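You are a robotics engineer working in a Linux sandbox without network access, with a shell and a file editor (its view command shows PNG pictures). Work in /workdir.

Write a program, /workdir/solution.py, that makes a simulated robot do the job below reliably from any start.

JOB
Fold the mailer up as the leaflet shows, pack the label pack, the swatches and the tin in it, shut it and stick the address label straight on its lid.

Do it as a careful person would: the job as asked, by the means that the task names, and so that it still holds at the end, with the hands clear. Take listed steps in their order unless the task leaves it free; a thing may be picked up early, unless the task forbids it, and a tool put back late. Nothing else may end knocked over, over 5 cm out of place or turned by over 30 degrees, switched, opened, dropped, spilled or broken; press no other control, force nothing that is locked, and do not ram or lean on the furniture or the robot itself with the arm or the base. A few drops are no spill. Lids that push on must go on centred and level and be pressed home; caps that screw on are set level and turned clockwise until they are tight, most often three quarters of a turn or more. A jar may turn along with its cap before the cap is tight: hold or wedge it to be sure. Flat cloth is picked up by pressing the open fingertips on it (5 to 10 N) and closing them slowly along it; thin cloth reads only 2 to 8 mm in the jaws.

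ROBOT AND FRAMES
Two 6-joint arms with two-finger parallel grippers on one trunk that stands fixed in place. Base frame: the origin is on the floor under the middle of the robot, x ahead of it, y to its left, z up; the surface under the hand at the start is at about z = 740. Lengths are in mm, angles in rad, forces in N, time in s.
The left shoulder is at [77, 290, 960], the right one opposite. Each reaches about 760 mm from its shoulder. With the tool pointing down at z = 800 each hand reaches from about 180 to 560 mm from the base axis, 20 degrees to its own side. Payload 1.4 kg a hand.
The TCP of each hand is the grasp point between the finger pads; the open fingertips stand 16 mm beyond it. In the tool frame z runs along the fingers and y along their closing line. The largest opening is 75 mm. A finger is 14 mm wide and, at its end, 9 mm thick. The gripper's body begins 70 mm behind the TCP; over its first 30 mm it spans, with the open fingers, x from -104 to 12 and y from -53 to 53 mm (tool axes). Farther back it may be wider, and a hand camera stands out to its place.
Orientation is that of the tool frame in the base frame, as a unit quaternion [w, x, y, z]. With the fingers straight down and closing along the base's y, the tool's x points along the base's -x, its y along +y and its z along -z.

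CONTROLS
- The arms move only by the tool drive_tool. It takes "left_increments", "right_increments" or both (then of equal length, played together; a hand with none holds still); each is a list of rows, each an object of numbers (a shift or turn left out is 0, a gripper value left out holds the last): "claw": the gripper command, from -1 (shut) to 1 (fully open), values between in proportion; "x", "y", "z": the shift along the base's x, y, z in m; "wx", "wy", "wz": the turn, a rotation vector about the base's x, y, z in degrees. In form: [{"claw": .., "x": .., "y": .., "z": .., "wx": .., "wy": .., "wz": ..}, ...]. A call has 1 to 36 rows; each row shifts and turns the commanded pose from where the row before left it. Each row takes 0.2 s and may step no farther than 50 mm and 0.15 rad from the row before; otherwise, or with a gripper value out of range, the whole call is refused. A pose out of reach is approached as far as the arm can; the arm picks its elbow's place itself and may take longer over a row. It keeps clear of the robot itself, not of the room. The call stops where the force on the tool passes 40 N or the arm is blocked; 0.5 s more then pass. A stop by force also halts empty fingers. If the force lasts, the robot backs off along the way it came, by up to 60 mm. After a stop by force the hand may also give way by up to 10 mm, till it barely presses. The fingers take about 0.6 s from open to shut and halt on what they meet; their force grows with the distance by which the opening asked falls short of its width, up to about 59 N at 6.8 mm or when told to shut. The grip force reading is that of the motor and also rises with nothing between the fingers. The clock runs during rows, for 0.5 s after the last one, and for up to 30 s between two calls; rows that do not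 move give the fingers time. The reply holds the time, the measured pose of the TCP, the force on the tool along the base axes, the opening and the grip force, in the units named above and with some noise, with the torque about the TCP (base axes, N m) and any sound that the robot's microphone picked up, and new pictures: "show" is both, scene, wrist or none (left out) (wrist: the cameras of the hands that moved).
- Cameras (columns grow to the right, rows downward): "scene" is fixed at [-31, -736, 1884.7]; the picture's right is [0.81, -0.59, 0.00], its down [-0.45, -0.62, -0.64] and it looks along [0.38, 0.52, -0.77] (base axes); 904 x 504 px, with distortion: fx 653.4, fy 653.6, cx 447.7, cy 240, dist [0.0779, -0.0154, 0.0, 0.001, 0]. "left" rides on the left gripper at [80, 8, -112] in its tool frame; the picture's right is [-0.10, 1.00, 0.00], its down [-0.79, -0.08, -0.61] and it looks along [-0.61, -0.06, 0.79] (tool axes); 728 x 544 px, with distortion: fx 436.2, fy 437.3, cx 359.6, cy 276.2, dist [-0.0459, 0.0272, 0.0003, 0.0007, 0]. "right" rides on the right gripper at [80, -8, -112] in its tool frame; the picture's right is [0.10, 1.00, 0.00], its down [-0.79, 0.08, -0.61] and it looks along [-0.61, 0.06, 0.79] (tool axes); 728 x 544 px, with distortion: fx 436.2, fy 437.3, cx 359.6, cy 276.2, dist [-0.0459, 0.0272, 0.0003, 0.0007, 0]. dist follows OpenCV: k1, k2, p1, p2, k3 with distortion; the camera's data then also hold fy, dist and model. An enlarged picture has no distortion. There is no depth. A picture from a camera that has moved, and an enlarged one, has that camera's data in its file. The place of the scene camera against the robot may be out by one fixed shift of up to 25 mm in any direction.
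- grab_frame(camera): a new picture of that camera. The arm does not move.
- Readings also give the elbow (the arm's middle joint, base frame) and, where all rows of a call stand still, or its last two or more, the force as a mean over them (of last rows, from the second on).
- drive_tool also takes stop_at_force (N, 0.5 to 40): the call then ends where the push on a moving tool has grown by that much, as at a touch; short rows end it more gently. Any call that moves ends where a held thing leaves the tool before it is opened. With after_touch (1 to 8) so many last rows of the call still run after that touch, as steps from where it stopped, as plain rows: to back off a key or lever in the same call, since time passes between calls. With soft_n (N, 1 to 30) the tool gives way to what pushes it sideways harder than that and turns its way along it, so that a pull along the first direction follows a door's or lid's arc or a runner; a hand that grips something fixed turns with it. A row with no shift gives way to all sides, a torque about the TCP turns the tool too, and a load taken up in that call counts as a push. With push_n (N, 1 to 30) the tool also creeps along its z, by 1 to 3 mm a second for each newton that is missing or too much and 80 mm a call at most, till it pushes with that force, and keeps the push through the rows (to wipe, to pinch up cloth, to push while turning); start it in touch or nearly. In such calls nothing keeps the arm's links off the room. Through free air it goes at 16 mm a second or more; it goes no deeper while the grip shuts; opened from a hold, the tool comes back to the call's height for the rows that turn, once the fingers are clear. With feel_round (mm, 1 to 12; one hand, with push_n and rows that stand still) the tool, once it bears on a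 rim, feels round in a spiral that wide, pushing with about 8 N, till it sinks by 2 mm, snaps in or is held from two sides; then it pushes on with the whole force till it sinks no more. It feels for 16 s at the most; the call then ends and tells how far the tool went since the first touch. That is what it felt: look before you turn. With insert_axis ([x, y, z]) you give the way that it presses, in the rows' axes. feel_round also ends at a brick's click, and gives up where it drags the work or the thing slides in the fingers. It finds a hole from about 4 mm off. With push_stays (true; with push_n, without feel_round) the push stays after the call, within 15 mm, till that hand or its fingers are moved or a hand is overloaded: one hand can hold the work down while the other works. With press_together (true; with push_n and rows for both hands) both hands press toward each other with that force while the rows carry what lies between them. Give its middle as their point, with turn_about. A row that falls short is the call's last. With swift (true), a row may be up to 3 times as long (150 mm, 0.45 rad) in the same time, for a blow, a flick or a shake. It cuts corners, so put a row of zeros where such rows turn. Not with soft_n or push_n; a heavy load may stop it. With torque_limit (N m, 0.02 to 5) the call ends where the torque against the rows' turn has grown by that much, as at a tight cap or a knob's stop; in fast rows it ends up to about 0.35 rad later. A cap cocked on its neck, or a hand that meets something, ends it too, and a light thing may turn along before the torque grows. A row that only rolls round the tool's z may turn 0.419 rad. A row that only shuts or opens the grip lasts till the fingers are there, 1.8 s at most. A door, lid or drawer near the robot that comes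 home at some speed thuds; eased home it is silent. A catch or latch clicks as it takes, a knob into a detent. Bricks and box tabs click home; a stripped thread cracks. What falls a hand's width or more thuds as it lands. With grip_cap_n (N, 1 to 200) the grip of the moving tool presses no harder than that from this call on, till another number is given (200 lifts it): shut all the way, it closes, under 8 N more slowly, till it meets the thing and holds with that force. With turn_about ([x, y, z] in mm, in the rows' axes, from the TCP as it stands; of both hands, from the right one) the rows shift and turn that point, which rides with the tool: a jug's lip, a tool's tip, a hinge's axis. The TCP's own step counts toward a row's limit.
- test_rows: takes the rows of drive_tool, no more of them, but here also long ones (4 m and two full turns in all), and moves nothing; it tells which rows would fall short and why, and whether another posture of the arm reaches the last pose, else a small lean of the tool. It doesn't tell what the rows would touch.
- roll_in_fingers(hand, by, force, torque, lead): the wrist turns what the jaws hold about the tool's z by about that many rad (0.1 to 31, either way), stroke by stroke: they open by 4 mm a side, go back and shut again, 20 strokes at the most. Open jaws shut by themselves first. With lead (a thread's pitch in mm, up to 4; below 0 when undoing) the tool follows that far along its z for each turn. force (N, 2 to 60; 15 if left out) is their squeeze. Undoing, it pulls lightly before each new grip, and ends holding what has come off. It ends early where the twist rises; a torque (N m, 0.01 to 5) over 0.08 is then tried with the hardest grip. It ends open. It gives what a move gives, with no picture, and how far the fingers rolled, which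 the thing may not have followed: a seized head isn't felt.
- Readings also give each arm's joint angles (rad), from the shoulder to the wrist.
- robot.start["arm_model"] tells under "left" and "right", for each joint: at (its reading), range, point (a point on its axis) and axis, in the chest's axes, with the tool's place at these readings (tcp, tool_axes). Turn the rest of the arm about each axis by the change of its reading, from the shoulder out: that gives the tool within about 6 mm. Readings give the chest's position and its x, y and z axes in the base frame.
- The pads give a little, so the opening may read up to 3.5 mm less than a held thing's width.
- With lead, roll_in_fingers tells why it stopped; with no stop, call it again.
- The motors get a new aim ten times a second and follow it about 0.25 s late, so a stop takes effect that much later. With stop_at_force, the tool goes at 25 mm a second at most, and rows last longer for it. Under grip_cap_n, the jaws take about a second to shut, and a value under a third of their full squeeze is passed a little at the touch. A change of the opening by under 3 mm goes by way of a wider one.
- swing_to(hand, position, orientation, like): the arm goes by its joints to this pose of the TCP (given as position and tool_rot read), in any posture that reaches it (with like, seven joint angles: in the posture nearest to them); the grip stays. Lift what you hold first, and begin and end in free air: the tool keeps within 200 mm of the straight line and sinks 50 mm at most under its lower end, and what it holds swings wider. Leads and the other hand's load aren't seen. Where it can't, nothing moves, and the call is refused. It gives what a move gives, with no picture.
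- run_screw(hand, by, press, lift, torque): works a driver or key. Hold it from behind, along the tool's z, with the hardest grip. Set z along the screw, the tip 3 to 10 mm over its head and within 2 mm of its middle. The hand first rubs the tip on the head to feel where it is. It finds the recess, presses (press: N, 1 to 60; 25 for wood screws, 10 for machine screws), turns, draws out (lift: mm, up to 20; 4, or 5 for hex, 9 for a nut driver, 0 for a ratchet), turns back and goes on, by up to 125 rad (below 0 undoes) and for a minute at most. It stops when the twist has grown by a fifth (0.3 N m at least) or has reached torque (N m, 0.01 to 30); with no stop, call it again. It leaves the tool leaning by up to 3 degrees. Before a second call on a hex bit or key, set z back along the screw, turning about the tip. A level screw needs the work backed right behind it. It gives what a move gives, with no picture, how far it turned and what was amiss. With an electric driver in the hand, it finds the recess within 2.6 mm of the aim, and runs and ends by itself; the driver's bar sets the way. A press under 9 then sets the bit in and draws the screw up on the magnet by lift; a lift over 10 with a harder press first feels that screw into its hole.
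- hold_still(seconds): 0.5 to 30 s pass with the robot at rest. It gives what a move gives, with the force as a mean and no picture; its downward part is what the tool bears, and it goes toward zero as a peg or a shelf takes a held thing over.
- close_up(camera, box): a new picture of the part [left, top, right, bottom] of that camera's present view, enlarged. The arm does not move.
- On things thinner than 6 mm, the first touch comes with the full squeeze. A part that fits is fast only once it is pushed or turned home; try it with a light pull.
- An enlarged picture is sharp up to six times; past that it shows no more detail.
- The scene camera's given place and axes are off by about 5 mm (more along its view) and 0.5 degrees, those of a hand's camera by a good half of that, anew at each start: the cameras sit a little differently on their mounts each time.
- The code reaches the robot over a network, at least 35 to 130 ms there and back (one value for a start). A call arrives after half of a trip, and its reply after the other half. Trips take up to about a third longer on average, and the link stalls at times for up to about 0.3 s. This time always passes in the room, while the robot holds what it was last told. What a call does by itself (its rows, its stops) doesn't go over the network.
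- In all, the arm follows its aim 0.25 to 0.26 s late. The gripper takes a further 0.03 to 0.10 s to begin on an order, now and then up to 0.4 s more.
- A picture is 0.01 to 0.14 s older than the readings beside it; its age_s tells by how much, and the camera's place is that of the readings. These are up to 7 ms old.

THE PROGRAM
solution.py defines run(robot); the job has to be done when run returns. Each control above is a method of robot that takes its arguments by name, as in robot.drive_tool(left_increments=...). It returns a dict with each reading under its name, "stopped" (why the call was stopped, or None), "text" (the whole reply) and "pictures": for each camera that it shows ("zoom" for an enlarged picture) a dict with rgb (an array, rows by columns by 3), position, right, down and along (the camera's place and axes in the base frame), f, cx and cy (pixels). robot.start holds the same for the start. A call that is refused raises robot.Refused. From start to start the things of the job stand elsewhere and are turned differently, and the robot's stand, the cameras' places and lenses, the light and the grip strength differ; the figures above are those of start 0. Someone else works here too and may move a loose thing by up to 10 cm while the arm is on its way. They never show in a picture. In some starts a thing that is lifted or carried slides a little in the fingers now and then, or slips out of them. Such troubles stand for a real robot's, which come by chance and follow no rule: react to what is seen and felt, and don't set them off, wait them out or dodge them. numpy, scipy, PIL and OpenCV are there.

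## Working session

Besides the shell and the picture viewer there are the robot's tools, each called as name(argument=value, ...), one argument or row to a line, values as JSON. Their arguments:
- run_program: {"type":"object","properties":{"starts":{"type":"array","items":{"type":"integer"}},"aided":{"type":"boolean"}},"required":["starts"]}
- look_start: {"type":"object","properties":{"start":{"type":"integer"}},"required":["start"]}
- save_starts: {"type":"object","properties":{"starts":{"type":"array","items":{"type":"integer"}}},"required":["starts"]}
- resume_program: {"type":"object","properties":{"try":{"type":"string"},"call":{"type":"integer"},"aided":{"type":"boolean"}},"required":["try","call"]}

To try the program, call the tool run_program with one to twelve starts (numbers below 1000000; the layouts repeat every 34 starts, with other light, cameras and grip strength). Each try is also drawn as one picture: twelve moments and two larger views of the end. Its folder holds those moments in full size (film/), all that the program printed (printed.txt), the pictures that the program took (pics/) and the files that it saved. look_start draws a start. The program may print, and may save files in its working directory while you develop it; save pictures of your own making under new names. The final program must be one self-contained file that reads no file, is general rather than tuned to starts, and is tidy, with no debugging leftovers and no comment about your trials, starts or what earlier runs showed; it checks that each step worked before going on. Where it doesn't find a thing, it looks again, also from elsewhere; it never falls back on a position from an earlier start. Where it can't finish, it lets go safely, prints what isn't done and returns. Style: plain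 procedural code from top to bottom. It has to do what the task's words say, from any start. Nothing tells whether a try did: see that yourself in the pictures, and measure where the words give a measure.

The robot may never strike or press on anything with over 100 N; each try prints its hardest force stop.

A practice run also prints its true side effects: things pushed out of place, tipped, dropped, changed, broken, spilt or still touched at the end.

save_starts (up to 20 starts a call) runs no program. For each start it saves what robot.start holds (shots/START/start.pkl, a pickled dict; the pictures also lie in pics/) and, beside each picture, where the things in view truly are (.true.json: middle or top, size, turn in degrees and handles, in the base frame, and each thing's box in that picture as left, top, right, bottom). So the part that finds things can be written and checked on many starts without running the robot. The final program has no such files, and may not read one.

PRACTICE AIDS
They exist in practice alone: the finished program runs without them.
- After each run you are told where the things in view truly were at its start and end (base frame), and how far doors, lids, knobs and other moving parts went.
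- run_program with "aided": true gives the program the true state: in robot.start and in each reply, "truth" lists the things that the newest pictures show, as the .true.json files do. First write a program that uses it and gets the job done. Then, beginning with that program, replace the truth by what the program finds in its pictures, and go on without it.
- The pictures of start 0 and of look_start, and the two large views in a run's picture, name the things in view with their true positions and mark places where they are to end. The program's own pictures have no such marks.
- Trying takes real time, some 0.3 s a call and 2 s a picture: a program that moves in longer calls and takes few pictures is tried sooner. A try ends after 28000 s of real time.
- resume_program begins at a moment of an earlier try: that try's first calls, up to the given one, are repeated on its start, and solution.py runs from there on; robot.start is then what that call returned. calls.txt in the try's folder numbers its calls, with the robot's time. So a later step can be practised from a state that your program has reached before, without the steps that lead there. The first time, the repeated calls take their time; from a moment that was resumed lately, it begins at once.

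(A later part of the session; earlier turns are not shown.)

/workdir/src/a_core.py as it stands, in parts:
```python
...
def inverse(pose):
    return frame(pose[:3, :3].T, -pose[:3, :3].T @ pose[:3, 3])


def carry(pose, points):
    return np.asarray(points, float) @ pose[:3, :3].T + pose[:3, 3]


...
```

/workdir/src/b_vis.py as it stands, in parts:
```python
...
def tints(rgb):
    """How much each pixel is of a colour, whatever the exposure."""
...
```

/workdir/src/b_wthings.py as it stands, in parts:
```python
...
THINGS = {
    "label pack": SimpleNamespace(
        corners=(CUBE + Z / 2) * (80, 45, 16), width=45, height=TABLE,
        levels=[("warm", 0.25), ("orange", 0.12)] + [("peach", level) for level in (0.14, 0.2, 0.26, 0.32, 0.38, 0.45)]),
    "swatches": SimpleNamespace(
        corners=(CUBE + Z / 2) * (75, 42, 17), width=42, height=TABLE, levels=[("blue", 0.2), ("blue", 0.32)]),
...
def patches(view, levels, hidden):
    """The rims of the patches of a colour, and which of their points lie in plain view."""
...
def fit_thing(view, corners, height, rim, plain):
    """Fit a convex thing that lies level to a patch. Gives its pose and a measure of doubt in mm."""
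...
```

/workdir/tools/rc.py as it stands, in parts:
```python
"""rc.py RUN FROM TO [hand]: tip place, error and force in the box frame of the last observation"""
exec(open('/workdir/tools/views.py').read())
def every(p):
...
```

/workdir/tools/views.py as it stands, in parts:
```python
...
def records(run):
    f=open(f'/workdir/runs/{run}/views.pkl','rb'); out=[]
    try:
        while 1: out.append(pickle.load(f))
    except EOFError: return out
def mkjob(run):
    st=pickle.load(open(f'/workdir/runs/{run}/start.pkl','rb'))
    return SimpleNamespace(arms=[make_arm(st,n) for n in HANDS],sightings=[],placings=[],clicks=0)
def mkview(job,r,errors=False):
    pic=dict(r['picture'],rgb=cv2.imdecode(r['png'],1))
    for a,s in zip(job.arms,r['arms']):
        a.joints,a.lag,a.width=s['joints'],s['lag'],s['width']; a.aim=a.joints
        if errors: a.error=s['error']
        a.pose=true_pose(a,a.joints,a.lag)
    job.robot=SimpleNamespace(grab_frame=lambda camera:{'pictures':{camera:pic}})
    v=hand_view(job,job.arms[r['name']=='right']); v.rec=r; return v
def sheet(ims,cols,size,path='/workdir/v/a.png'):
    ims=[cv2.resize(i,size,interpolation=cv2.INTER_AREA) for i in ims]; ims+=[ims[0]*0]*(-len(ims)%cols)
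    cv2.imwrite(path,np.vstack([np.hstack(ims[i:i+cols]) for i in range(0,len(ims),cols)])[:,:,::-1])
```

resume_program(
  try="081_start22",
  call=359,
  aided=true,
)

```text
start 22: the program ran to its end; ended at 790 s after 150 calls; force stops 0; side effects: none; picture: runs/085_start22/film.png
truly, at the start (base frame, mm): mailer middle [446.0, -28.0, 741.0], turned 153.0 degrees; label pack middle [492.0, 183.0, 748.0], turned -113.0 degrees; mailer inside top [445.0, -32.0, 743.0], turned 153.0 degrees; swatches middle [419.0, 288.0, 748.0], turned 114.0 degrees; tin middle [391.0, -359.0, 748.0], turned -179.0 degrees; address label middle [551.0, -434.0, 815.0], turned -93.0 degrees; mailer right lid wing middle [265.0, -137.0, 741.0], turned to 0.0 degrees (shut 90.0, open 0.0); mailer lid middle [364.0, -187.0, 741.0], turned to -0.0 degrees (shut 90.0, open 0.0); mailer tuck flap middle [324.0, -263.0, 741.0], turned to -0.0 degrees (shut 90.0, open 0.0); mailer right back ear middle [298.0, -51.0, 741.0], turned to 0.0 degrees (shut 90.0, open 0.0); mailer back wall middle [405.0, -109.0, 741.0], turned to -0.0 degrees (shut 90.0, open 0.0); mailer left lid wing middle [461.0, -239.0, 741.0], turned to 0.0 degrees (shut 90.0, open 0.0); mailer right outer wall middle [331.0, 32.0, 741.0], turned to -0.0 degrees (shut 90.0, open 0.0); mailer right wall top middle [300.0, 48.0, 741.0], turned to -0.0 degrees (shut 90.0, open 0.0); mailer left back ear middle [513.0, -163.0, 741.0], turned to 0.0 degrees (shut 90.0, open 0.0); mailer right inner wall middle [270.0, 64.0, 741.0], turned to -0.0 degrees (shut 90.0, open 0.0)
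truly, at the end (base frame, mm): mailer middle [383.0, 4.0, 741.0], turned -91.0 degrees; label pack middle [380.0, 45.0, 751.0], turned 180.0 degrees; mailer inside top [387.0, 4.0, 743.0], turned -91.0 degrees; swatches middle [388.0, 337.0, 748.0], turned -174.0 degrees; tin middle [403.0, -399.0, 748.0], turned 174.0 degrees; address label middle [551.0, -434.0, 815.0], turned -93.0 degrees; mailer left lid wing middle [459.0, 114.0, 862.0], turned to -1.4 degrees (shut 90.0, open 0.0); mailer left wall top middle [385.0, 100.0, 805.0], turned to 80.6 degrees (shut 90.0, open 0.0); mailer right lid wing middle [455.0, -107.0, 862.0], turned to -1.4 degrees (shut 90.0, open 0.0); mailer tuck flap middle [467.0, 3.0, 946.0], turned to 0.4 degrees (shut 90.0, open 0.0); mailer right wall top middle [382.0, -91.0, 805.0], turned to 80.9 degrees (shut 90.0, open 0.0); mailer left outer wall middle [385.0, 103.0, 773.0], turned to 89.6 degrees (shut 90.0, open 0.0); mailer left inner wall middle [385.0, 96.0, 775.0], turned to 98.7 degrees (shut 90.0, open 0.0); mailer right outer wall middle [382.0, -94.0, 773.0], turned to 89.6 degrees (shut 90.0, open 0.0); mailer lid middle [456.0, 3.0, 861.0], turned to -0.6 degrees (shut 90.0, open 0.0); mailer right inner wall middle [382.0, -87.0, 775.0], turned to 98.4 degrees (shut 90.0, open 0.0)
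truly, parts that move: mailer right lid wing turns from 90 (shut) to 0 (open) degrees: 0 at the start, -2 to 0.6 on the way, -1.4 at the end; mailer lid turns from 90 (shut) to 0 (open) degrees: -0 at the start, -10.8 to -0 on the way, -0.6 at the end; mailer tuck flap turns from 90 (shut) to 0 (open) degrees: -0 at the start, -0 to 0.4 on the way, 0.4 at the end; mailer right back ear turns from 90 (shut) to 0 (open) degrees: 0 at the start, 0 to 90.1 on the way, 89.5 at the end; mailer back wall turns from 90 (shut) to 0 (open) degrees: -0 at the start, -0.1 to 92.3 on the way, 83.6 at the end; mailer left lid wing turns from 90 (shut) to 0 (open) degrees: 0 at the start, -2.9 to 0.3 on the way, -1.4 at the end; mailer right outer wall turns from 90 (shut) to 0 (open) degrees: -0 at the start, -0 to 90.5 on the way, 89.6 at the end; mailer right wall top turns from 90 (shut) to 0 (open) degrees: -0 at the start, -0 to 81.6 on the way, 80.9 at the end
```

```bash
cd /workdir; ./l3 90 170 | sed -E 's/ (lP=1|lI=22|lO=1|B=9[12]|F=8[6-9])//g; s/ ([lr]):tip\[[^]]*\] err/ \1/g' | tail -n +3
```

```text
[392 638s] 91 l[0 -1 5] F[0 1 10] w1 L=-8 box=[383, -13, 745],-95,t3
[397 641s] ==> L=-7 box=[383, -13, 745],-95,t2
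[406 660s] rolled r[-9 -1 7] F[1 -6 14] w21 l[-9 -4 2] F[-2 2 8] w2 rP=22 rI=136 box=[387, -6],-90
[408 663s] ~ stopped in row 5 (right hand): the held thing left the tool
[412 666s] set r[-12 0 -0] F[-1 -0 8] w18 rP=51 rI=124 box=[386, -5],-89
[414 668s] 32 r[-14 -8 -9] F[3 -0 27] w8 rP=58 rI=122 box=[386, 4],-91
[415 669s] ~ heard: click, click
[417 670s] 32 r[-12 -8 -12] F[-4 -0 23] w15 rP=81 rI=99 box=[386, 4],-91
[424 680s] ==> B=84 L=-1 rP=82 rI=99 box=[383, -7, 744],-91,t1
[435 700s] ~ stopped in row 6 (left hand): the held thing left the tool
[439 704s] rolled l[8 -4 -2] F[1 -0 2] w20 r[-0 -8 -5] F[-1 0 5] w17 lP=39 lI=127 rP=81 rI=99 box=[389, -14],-95
[441 706s] set l[12 -2 -1] F[0 -3 12] w17 lP=48 lI=124 rP=81 rI=99 box=[389, -14],-94
[443 708s] 32 l[7 -8 -8] F[-4 -2 28] w8 lP=57 lI=122 rP=81 rI=98 box=[390, -17],-94
[444 709s] ~ heard: click, click
[446 710s] 32 l[6 -8 -11] F[2 0 24] w15 lP=80 lI=100 rP=81 rI=98 box=[390, -17],-94
[456 723s] ==> lP=81 lI=99 rP=81 rI=98 box=[391, -16],-93
[456 723s] CHECKPOINT d call 456
[469 738s] ==> lP=81 lI=99 rP=81 rI=98 box=[385, -1],-89
[485 758s] in l[0 -0 1] F[0 0 -0] w44 F=90 B=84 lP=81 lI=99 rP=81 rI=98 box=[385, 0],-90
[491 769s] inside label pack None
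[508 790s] EXC Trouble('the label pack is nowhere to be seen') [('run', "STAGES(job,'defg')"), ('STAGES', "globals()['stage_'+c](job); SAVE(job,c)"), ('stage_e', 'pack(jo
[509 790s] lP=81 lI=99 rP=81 box=[383, 4],-91
```

```bash
cd /workdir && cat > /tmp/g.py <<'E'
exec(open('/workdir/tools/views.py').read())
ims=[]
for run,n in(('084_start22',563),('085_start22',490)):
  job=mkjob('081_start22')
  for r in records(run):
    if r['n']==n:
        v=mkview(job,r,True); job.box=r['box']; rgb=v.picture['rgb'][40:260,120:420]; ims+=[rgb,cv2.applyColorMap(np.clip(v.tints['peach'][40:260,120:420]*400,0,255).astype(np.uint8),2)[:,:,::-1]]
        print([v.picture['rgb'][y,x].tolist() for y,x in((100,300),(160,220),(165,300),(200,200),(75,250),(130,325))])
        th=THINGS['label pack']
        for rim,plain in patches(v,th.levels,v.hidden):
            p,d=fit_thing(v,th.corners,743,rim,plain)
            if p is not None: print(len(rim),round(d,1),carry(inverse(job.box),p[:3,3]))
sheet(ims,4,(330,242))
E
python3 /tmp/g.py
```

```text
[[121, 61, 5], [102, 105, 113], [203, 166, 150], [131, 164, 246], [113, 81, 29], [248, 168, 89]]
571 8.3 [-45.   -4.5   3. ]
512 11.1 [-43.4  -4.1   3. ]
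[[132, 66, 7], [110, 114, 123], [209, 172, 158], [140, 177, 255], [118, 86, 31], [255, 179, 91]]
551 9.7 [-44.  -5.   3.]
514 11.4 [-42.8  -4.9   3. ]
```

View /workdir/v/a.png

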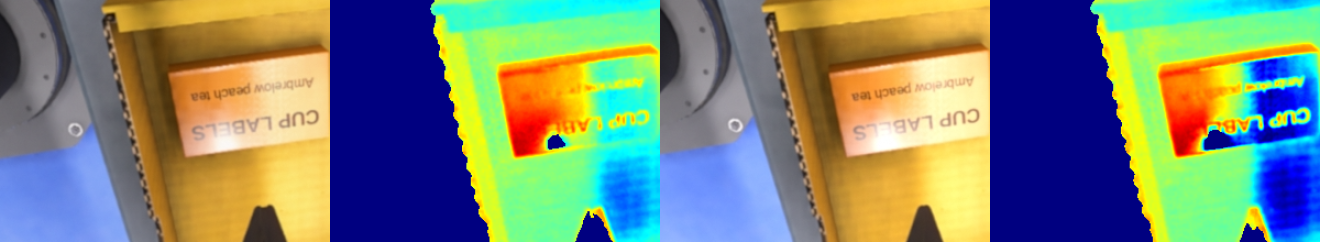

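```bash
cd /workdir; wc -l src/*.py
```

```text
   343 src/a_core.py
    56 src/b_card.py
   289 src/b_vis.py
   102 src/b_wthings.py
   122 src/c_act.py
    82 src/c_plan.py
   142 src/c_things.py
   339 src/d_fold.py
   152 src/dev.py
    30 src/e1.py
    16 src/e2.py
   146 src/e_lid.py
    51 src/f_label.py
    88 src/g_main.py
    41 src/kin0.py
    48 src/vis0.py
    22 src/x1.py
    33 src/x10.py
    42 src/x11.py
    17 src/x12.py
     7 src/x13.py
    12 src/x14.py
    14 src/x15.py
     7 src/x16.py
     3 src/x17.py
    16 src/x2.py
    12 src/x3.py
    17 src/x4.py
    15 src/x5.py
    17 src/x6.py
    33 src/x7.py
     9 src/x8.py
    26 src/x9.py
     9 src/z_wrap.py
  2358 total
```

```bash
cd /workdir; cat src/a_core.py src/b_card.py
```

```text
import re
from types import SimpleNamespace

import cv2
import numpy as np
from scipy.optimize import least_squares
from scipy.spatial.transform import Rotation

# Lengths are in mm and forces in N. Angles given by hand are in degrees.
TABLE = 740.0
CARD = 3.0
HANDS = ("left", "right")
X, Y, Z = np.eye(3)


class Trouble(Exception):
    """A step that cannot be finished."""


class Stopped(Trouble):
    """A move that the robot broke off."""


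# ---------------------------------------------------------------- geometry

def rotation(vector):
    return cv2.Rodrigues(np.asarray(vector, float))[0]


def rotation_vector(matrix):
    return Rotation.from_matrix(matrix).as_rotvec()


def frame(matrix=np.eye(3), point=(0, 0, 0)):
    result = np.eye(4)
    result[:3, :3] = matrix
    result[:3, 3] = point
    return result


def shift(x=0.0, y=0.0, z=0.0):
    return frame(point=(x, y, z))


def turn(axis, degrees, point=(0, 0, 0)):
    matrix = rotation(unit(axis) * np.radians(degrees))
    return frame(matrix, np.asarray(point, float) - matrix @ point)


def flat(x, y, yaw, z=TABLE):
    return shift(x, y, z) @ turn(Z, yaw)


def yaw_of(pose):
    return np.degrees(np.arctan2(pose[1, 0], pose[0, 0]))


def wrap(degrees):
    return (degrees + 180) % 360 - 180


def unit(vector):
    return np.asarray(vector, float) / np.linalg.norm(vector)


def inverse(pose):
    return frame(pose[:3, :3].T, -pose[:3, :3].T @ pose[:3, 3])


def carry(pose, points):
    return np.asarray(points, float) @ pose[:3, :3].T + pose[:3, 3]


def difference(goal, pose):
    return np.r_[goal[:3, 3] - pose[:3, 3], rotation_vector(goal[:3, :3] @ pose[:3, :3].T)]


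def between(first, second, part):
    step = difference(second, first) * part
    return frame(rotation(step[3:]) @ first[:3, :3], first[:3, 3] + step[:3])


# ---------------------------------------------------------------- arms

JOINTS = [0, 1, 3, 4, 5, 6]
TIP = 16.0
STIFFNESS = np.array([80, 80, 80, 10, 10, 10.0])
PLAY = np.array([3.5, 2.0, 1.3, 3.0, 4.2, 4.0]) / 1000
FRICTION = np.array([[5, 26, 17, 22, 15, 18], [5, 22, 16, 22, 15, 18]]) / 1000
SAG = np.array([0, 0.6, 4.0, 4.5, 6.0, 0]) / 1000
ERROR_SPREAD = np.array([0.02, 0.02, 0.025, 0.035, 0.035, 0.06] + [0.008, 0.016, 0.008] + [4.0] * 3
                        + [0.005] * 3 + [3.0] * 3 + [0.0025] * 3 + [0.005] * 3)


def make_arm(start, name):
    model = start["arm_model"][name]
    chest = np.array([0, 0, round(start["chest position"][2])])
    axes = np.array(model["axis"])[JOINTS]
    arm = SimpleNamespace(
        name=name, side=1 if name == "left" else -1,
        zero=np.array(model["at"])[JOINTS], limits=np.array(model["range"])[JOINTS],
        points=np.array(model["point"])[JOINTS] + chest,
        axes=axes / np.linalg.norm(axes, axis=1)[:, None],
        tool=frame(Rotation.from_matrix(np.array(model["tool_axes"]).T).as_matrix(),
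                   np.array(model["tcp"]) + chest),
        error=np.zeros(len(ERROR_SPREAD)), lag=np.zeros(6), friction=FRICTION.copy(), opening=75.0,
        push=np.zeros(3), touch=TIP * Z, resting=0)
    arm.joints = arm.zero.copy()
    arm.lens = inverse(read_pose(start, name)) @ camera_pose(start["pictures"][name])
    return arm


def read_pose(reply, name):
    w, x, y, z = reply[name + "_tool_rot"]
    return frame(Rotation.from_quat([x, y, z, w]).as_matrix(), reply[name + "_position"])


def chain(arm, joints):
    """The tool's pose by the robot's own model, with each joint's axis and a point on it."""
    matrix, offset = np.eye(3), np.zeros(3)
    axes, points = np.empty((6, 3)), np.empty((6, 3))
    for i in range(6):
        axes[i], points[i] = matrix @ arm.axes[i], matrix @ arm.points[i] + offset
        matrix = matrix @ rotation(arm.axes[i] * (joints[i] - arm.zero[i]))
        offset = points[i] - matrix @ arm.points[i]
    return frame(matrix, offset) @ arm.tool, axes, points


def jacobian(pose, axes, points):
    return np.vstack([np.cross(axes, pose[:3, 3] - points).T, axes.T])


def weight_torques(pose, axes, points):
    middles = np.array([points[0], (points[1] + points[2]) / 2, (points[2] + points[3]) / 2,
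                        points[4], points[4], (2 * points[5] + pose[:3, 3]) / 3])
    weights = np.array([0, 1.3, 1.0, 0.8, 0, 0.8]) * 9.8e-3
    levers = (np.cumsum((middles * weights[:, None])[::-1], 0)[::-1]
              - points * np.cumsum(weights[::-1])[::-1, None])
    return axes[:, 1] * levers[:, 0] - axes[:, 0] * levers[:, 1]


def true_pose(arm, joints, lag, error=None):
    """Where the tool really is: the motors' angles with offsets, play and sag, on a leaning base."""
    error = arm.error if error is None else error
    bent = joints + error[:6] - (PLAY + error[18:]) * lag + SAG * weight_torques(*chain(arm, joints))
    lean = rotation(error[6:9])
    return frame(lean, arm.points[0] - lean @ arm.points[0] + error[9:12]) @ chain(arm, bent)[0]


def solve(arm, goal, seed, lag=None):
    """Joint angles for a pose (by the true model if lag is given) and how far they fall short."""
    scale = np.array([1, 1, 1, 200, 200, 200.0])
    joints = np.array(seed, float)
    for _ in range(40):
        links = chain(arm, joints)
        miss = difference(goal, links[0] if lag is None else true_pose(arm, joints, lag)) * scale
        if np.abs(miss).max() < 0.05:
            break
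        slope = jacobian(*links) * scale[:, None]
        step = np.linalg.solve(slope.T @ slope + 9 * np.eye(6), slope.T @ miss)
        joints = np.clip(joints + step * min(1, 0.4 / (np.abs(step).max() + 1e-9)), *arm.limits.T)
    return joints, np.linalg.norm(miss)


def take_readings(job, reply):
    job.reply = reply
    for arm in job.arms:
        if arm.name + "_position" in reply:
            before = arm.joints
            arm.joints = solve(arm, read_pose(reply, arm.name),
                               np.array(reply[arm.name + "_joint angles"])[JOINTS])[0]
            arm.moved = arm.joints - before
            arm.width = reply[arm.name + "_width"]
            arm.force = np.array(reply[arm.name + "_wrist_force"])
            arm.pose = true_pose(arm, arm.joints, arm.lag)


def reset_command(job, arm):
    """Set the arm's commanded pose to where it stands, so that the command is known."""
    pose = chain(arm, arm.joints)[0]
    x, y, z, w = Rotation.from_matrix(pose[:3, :3]).as_quat()
    arm.command = arm.joints.copy()
    take_readings(job, job.robot.swing_to(hand=arm.name, position=pose[:3, 3].tolist(),
                                          orientation=[float(w), float(x), float(y), float(z)]))


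def take_over(job, arm, reset=True):
    if reset:
        reset_command(job, arm)
    arm.aim, arm.goal, arm.push, arm.touch = arm.command.copy(), arm.pose, np.zeros(3), TIP * Z


def point(pose, opening=None, push=None, speed=None):
    """A waypoint: the tool's pose, the opening, the force to press with and the speed to it."""
    return SimpleNamespace(pose=pose, opening=opening, push=push, speed=speed)


def plan_steps(arms, paths, speed):
    """Cut the arms' paths into rows of equal number: (pose, opening, push) for each."""
    states = [(arm.goal, arm.opening, arm.push) for arm in arms]
    steps = [[] for _ in arms]
    for stage in range(max(len(path) for path in paths)):
        goals, count = [], 1
        for (pose, opening, push), path in zip(states, paths):
            way = path[stage] if stage < len(path) else point(pose, push=push)
            way = way if isinstance(way, SimpleNamespace) else point(way)
            goal = (way.pose, opening if way.opening is None else way.opening,
                    np.zeros(3) if way.push is None else np.asarray(way.push, float))
            gap = difference(goal[0], pose)
            length = max(np.linalg.norm(gap[:3]), 260 * np.linalg.norm(gap[3:]))
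            count = max(count, int(np.ceil(length / (0.2 * (way.speed or speed)) - 0.05)))
            goals.append(goal)
        for rows, state, goal in zip(steps, states, goals):
            for part in np.arange(1, count + 1) / count:
                rows.append((between(state[0], goal[0], part), goal[1], state[2] + (goal[2] - state[2]) * part))
        states = goals
    return steps


def joint_commands(arm, steps):
    """Commands that lead each joint by its friction, and by the torque for the wanted push."""
    commands = []
    for pose, opening, push in steps:
        joints, short = solve(arm, pose, arm.aim, arm.lag)
        if short > 6:
            raise Trouble(f"the {arm.name} hand cannot reach {np.round(pose[:3, 3])}")
        arm.lag = np.clip(arm.lag + (joints - arm.aim) / 0.003, -1, 1)
        arm.aim = solve(arm, pose, joints, arm.lag)[0]
        arm.resting = arm.resting + 1 if np.allclose(pose, arm.goal) and not push.any() else 0
        arm.goal, arm.opening, arm.push = pose, opening, push
        commands.append((np.clip(arm.aim + lead_of(arm) * (0.3 if arm.resting else 1), *arm.limits.T), opening))
    return commands


def lead_of(arm):
    pose, axes, points = chain(arm, arm.aim)
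    torque = np.cross(axes, carry(pose, arm.touch) - points) @ arm.push / 1000
    return arm.lag * np.where(arm.lag > 0, arm.friction[1], arm.friction[0]) + torque / STIFFNESS


def rows_for(arms, stages):
    """Rows of drive_tool for each arm, and for each row the stage that it belongs to."""
    rows, owners = [[] for _ in arms], []
    starts = [chain(arm, arm.command)[0] for arm in arms]
    for number, stage in enumerate(stages):
        ends = [chain(arm, joints)[0] for arm, (joints, _) in zip(arms, stage)]
        gaps = [difference(end, start) for end, start in zip(ends, starts)]
        count = int(max(max(np.linalg.norm(gap[:3]) / 49, np.linalg.norm(gap[3:]) / 0.148) for gap in gaps)) + 1
        if len(owners) + count > 36:
            break
        for own, gap, (_, opening) in zip(rows, gaps, stage):
            values = np.r_[gap[:3] / 1000, np.degrees(gap[3:])] / count
            row = dict(zip(("x", "y", "z", "wx", "wy", "wz"), values.tolist()))
            own += [dict(row, claw=float(np.clip(opening / 37.5 - 1, -1, 1)))] * count
        owners += [number] * count
        starts = ends
    return rows, owners


def send(job, arms, commands, **options):
    """Play joint commands. Card that is being folded may lose touch with the jaws, which breaks
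    a call off; the move then goes on from there. A stop makes both arms drop their commands."""
    stages = list(zip(*commands))
    while stages:
        rows, owners = rows_for(arms, stages)
        reply = job.robot.drive_tool(**{arm.name + "_increments": own for arm, own in zip(arms, rows)}, **options)
        take_readings(job, reply)
        job.clicks += reply["text"].count("click")
        if not reply["stopped"] and "out of reach" not in reply["text"]:
            for arm, (joints, _) in zip(arms, stages[owners[-1]]):
                arm.command = joints
            stages = stages[owners[-1] + 1:]
            continue
        idle = [arm for arm in job.arms if all(arm is not busy for busy in arms)]
        held = [(arm.command, arm.opening) for arm in idle]
        lost = re.search(r"row (\d+).*held thing left", reply["stopped"] or "")
        for arm in job.arms:
            reset_command(job, arm)
        if not lost:
            for arm in arms:
                take_over(job, arm, reset=False)
            if idle and idle[0].push.any() and np.linalg.norm(idle[0].force) < 30:
                send(job, idle, [held])
            elif idle:
                take_over(job, idle[0], reset=False)
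            raise Stopped("the arm was stopped: " + (reply["stopped"] or "it could not go on"))
        stages = [(*stage, *held) for stage in stages[owners[int(lost.group(1)) - 1]:]]
        arms = [*arms, *idle]


def move(job, *pairs, speed=120, within=None, **options):
    """Move arms along their paths together: move(job, arm, path, other arm, its path)."""
    arms = pairs[0::2]
    paths = [path if isinstance(path, list) else [path] for path in pairs[1::2]]
    steps = plan_steps(arms, paths, speed)
    send(job, arms, [joint_commands(arm, own) for arm, own in zip(arms, steps)], **options)
    for _ in range(4 if within else 0):
        off = [arm for arm in arms if not arm.push.any() and np.linalg.norm(arm.force) < 7
               and np.linalg.norm(carry(arm.goal, TIP * Z) - carry(arm.pose, TIP * Z)) > within]
        if not off:
            break
        send(job, off, [[(trim(arm), arm.opening)] for arm in off])


def trim(arm):
    """A command that takes up what the joints still lack."""
    lack = arm.aim - arm.joints
    needed = np.abs(lack) > np.array([0.0012, 0.0012, 0.0015, 0.0025, 0.003, 0.006])
    onward = np.sign(lack) * arm.lag > 0.9
    band = np.where(lack > 0, arm.friction[1], arm.friction[0])
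    command = np.where(onward, arm.command + lack, arm.aim + np.sign(lack) * band * 0.8)
    arm.lag = np.where(needed, np.sign(lack), arm.lag)
    arm.aim = solve(arm, arm.goal, arm.aim, arm.lag)[0]
    return np.clip(np.where(needed, command, 0.8 * arm.command + 0.2 * arm.joints), *arm.limits.T)


def swing(job, *pairs, speed=0.55):
    """Move arms by their joints through free air: swing(job, arm, pose, other arm, its pose)."""
    arms, goals = pairs[0::2], pairs[1::2]
    ends = [solve(arm, goal, posture(arm, goal), arm.lag)[0] for arm, goal in zip(arms, goals)]
    count = max(int(np.abs(end - arm.aim).max() / (0.2 * speed)) + 1 for arm, end in zip(arms, ends))
    paths = [[true_pose(arm, arm.aim + (end - arm.aim) * k / count, arm.lag) for k in range(1, count)] + [goal]
             for arm, end, goal in zip(arms, ends, goals)]
    move(job, *(item for pair in zip(arms, paths) for item in pair), speed=400)


def posture(arm, goal):
    """A plain elbow-up posture to begin the search for a far pose from."""
    wrist = carry(goal, [-44, 0, -167]) - arm.points[0]
    heading = np.arctan2(wrist[1], wrist[0])
    roll = wrap(np.degrees(np.arctan2(-goal[0, 1], goal[1, 1]) - heading))
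    return np.array([-arm.side * heading, 0.6, 1.5, 1.0, 1.57, np.radians(np.clip(roll, -110, 110)) * arm.side])


def hand(place, heading=0.0, lean=(0, 0, 0), grip=(0, 0, TIP)):
    """The tool's pose with its point `grip` at `place`. The fingers point down, the camera looks
    toward `heading`, and then the hand leans toward the direction of `lean` by its length in degrees."""
    pose = turn(Z, heading) @ frame(np.diag([-1.0, 1, -1]))
    if np.any(lean):
        pose = turn(np.cross(Z, lean), np.linalg.norm(lean)) @ pose
    return shift(*place) @ pose @ shift(*-np.asarray(grip, float))


# ---------------------------------------------------------------- the mailer

def mirrored(half):
    return half + [(-x, y) for x, y in half[::-1]]


def make_panels():
    """Each panel's parent, the way it points when flat, its crease's distance and its outline.
    The mailer's x runs along its long side and its y toward the lid."""
    panels = {
        "base": (None, Y, 0, mirrored([(98.3, -59), (98.3, 59)])),
        "front": ("base", -Y, 59, mirrored([(0.1, -110.8), (5, -112.2), (9, -116.2), (11, -121.6),
                                            (95, -121.6), (95, -59)])),
        "back": ("base", Y, 59, mirrored([(95, 59), (95, 122)])),
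        "lid": ("back", Y, 122, mirrored([(87.3, 122), (87.3, 236.4)])),
        "tuck": ("lid", Y, 236.4, mirrored([(82.2, 236.4), (82.2, 271.3), (80.5, 278.3), (75.5, 286.3),
                                            (68, 290.8), (60, 292.6)]))}
    ear = [(95, 62.2), (145.4, 62.2), (149.3, 66), (149.3, 103.7), (124.6, 117.5), (95, 119.8)]
    wing = [(87.3, 124.6), (95, 125.6), (104, 129.6), (114, 136.7), (122, 146.2), (132, 159.3),
            (140.4, 172.6), (140.4, 210.6), (87.3, 229.4)]
    inner = [(168.1, -55.8), (228.2, -53), (228.2, -42), (231, -40), (231, -22), (228.2, -20)]
    for side in (-1, 1):
        for name, parent, crease, outline in (
                ("front ear", "front", 95, [(x, -y) for x, y in ear[::-1]]),
                ("back ear", "back", 95, ear),
                ("wing", "lid", 87.3, wing),
                ("outer", "base", 98.3, [(98.3, -59), (103, -60.2), (161.3, -60.2), (161.3, 60.2),
                                         (103, 60.2), (98.3, 59)]),
                ("top", ("outer", side), 161.3, [(161.3, -56), (168.1, -55.8), (168.1, 55.8), (161.3, 56)]),
                ("inner", ("top", side), 168.1, inner + [(x, -y) for x, y in inner[::-1]])):
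            panels[name, side] = (parent, side * X, crease, [(side * x, y) for x, y in outline[::side]])
    return {name: SimpleNamespace(parent=parent, out=out, crease=crease, outline=np.array(outline, float))
            for name, (parent, out, crease, outline) in panels.items()}


PANELS = make_panels()
MIDDLE = 25 * Y


def panel_pose(name, angles):
    """How a panel has moved from where it lay in the flat blank, for these angles of the creases."""
    panel = PANELS[name]
    if panel.parent is None:
        return np.eye(4)
    fold = turn(np.cross(panel.out, Z), angles.get(name, 0), panel.out * panel.crease + Z * CARD / 2)
    return panel_pose(panel.parent, angles) @ fold


def course(start, goal, bulge=0.0, count=7):
    """The mailer's poses while it turns about its middle, which goes round by `bulge` toward the robot."""
    first, last = carry(start, MIDDLE), carry(goal, MIDDLE)
    turn_by = wrap(yaw_of(goal) - yaw_of(start))
    return [flat(*(first + (last - first) * part - bulge * np.sin(np.pi * part) * X)[:2],
                 yaw_of(start) + turn_by * part) @ shift(*-MIDDLE) for part in np.linspace(0, 1, count)]
```

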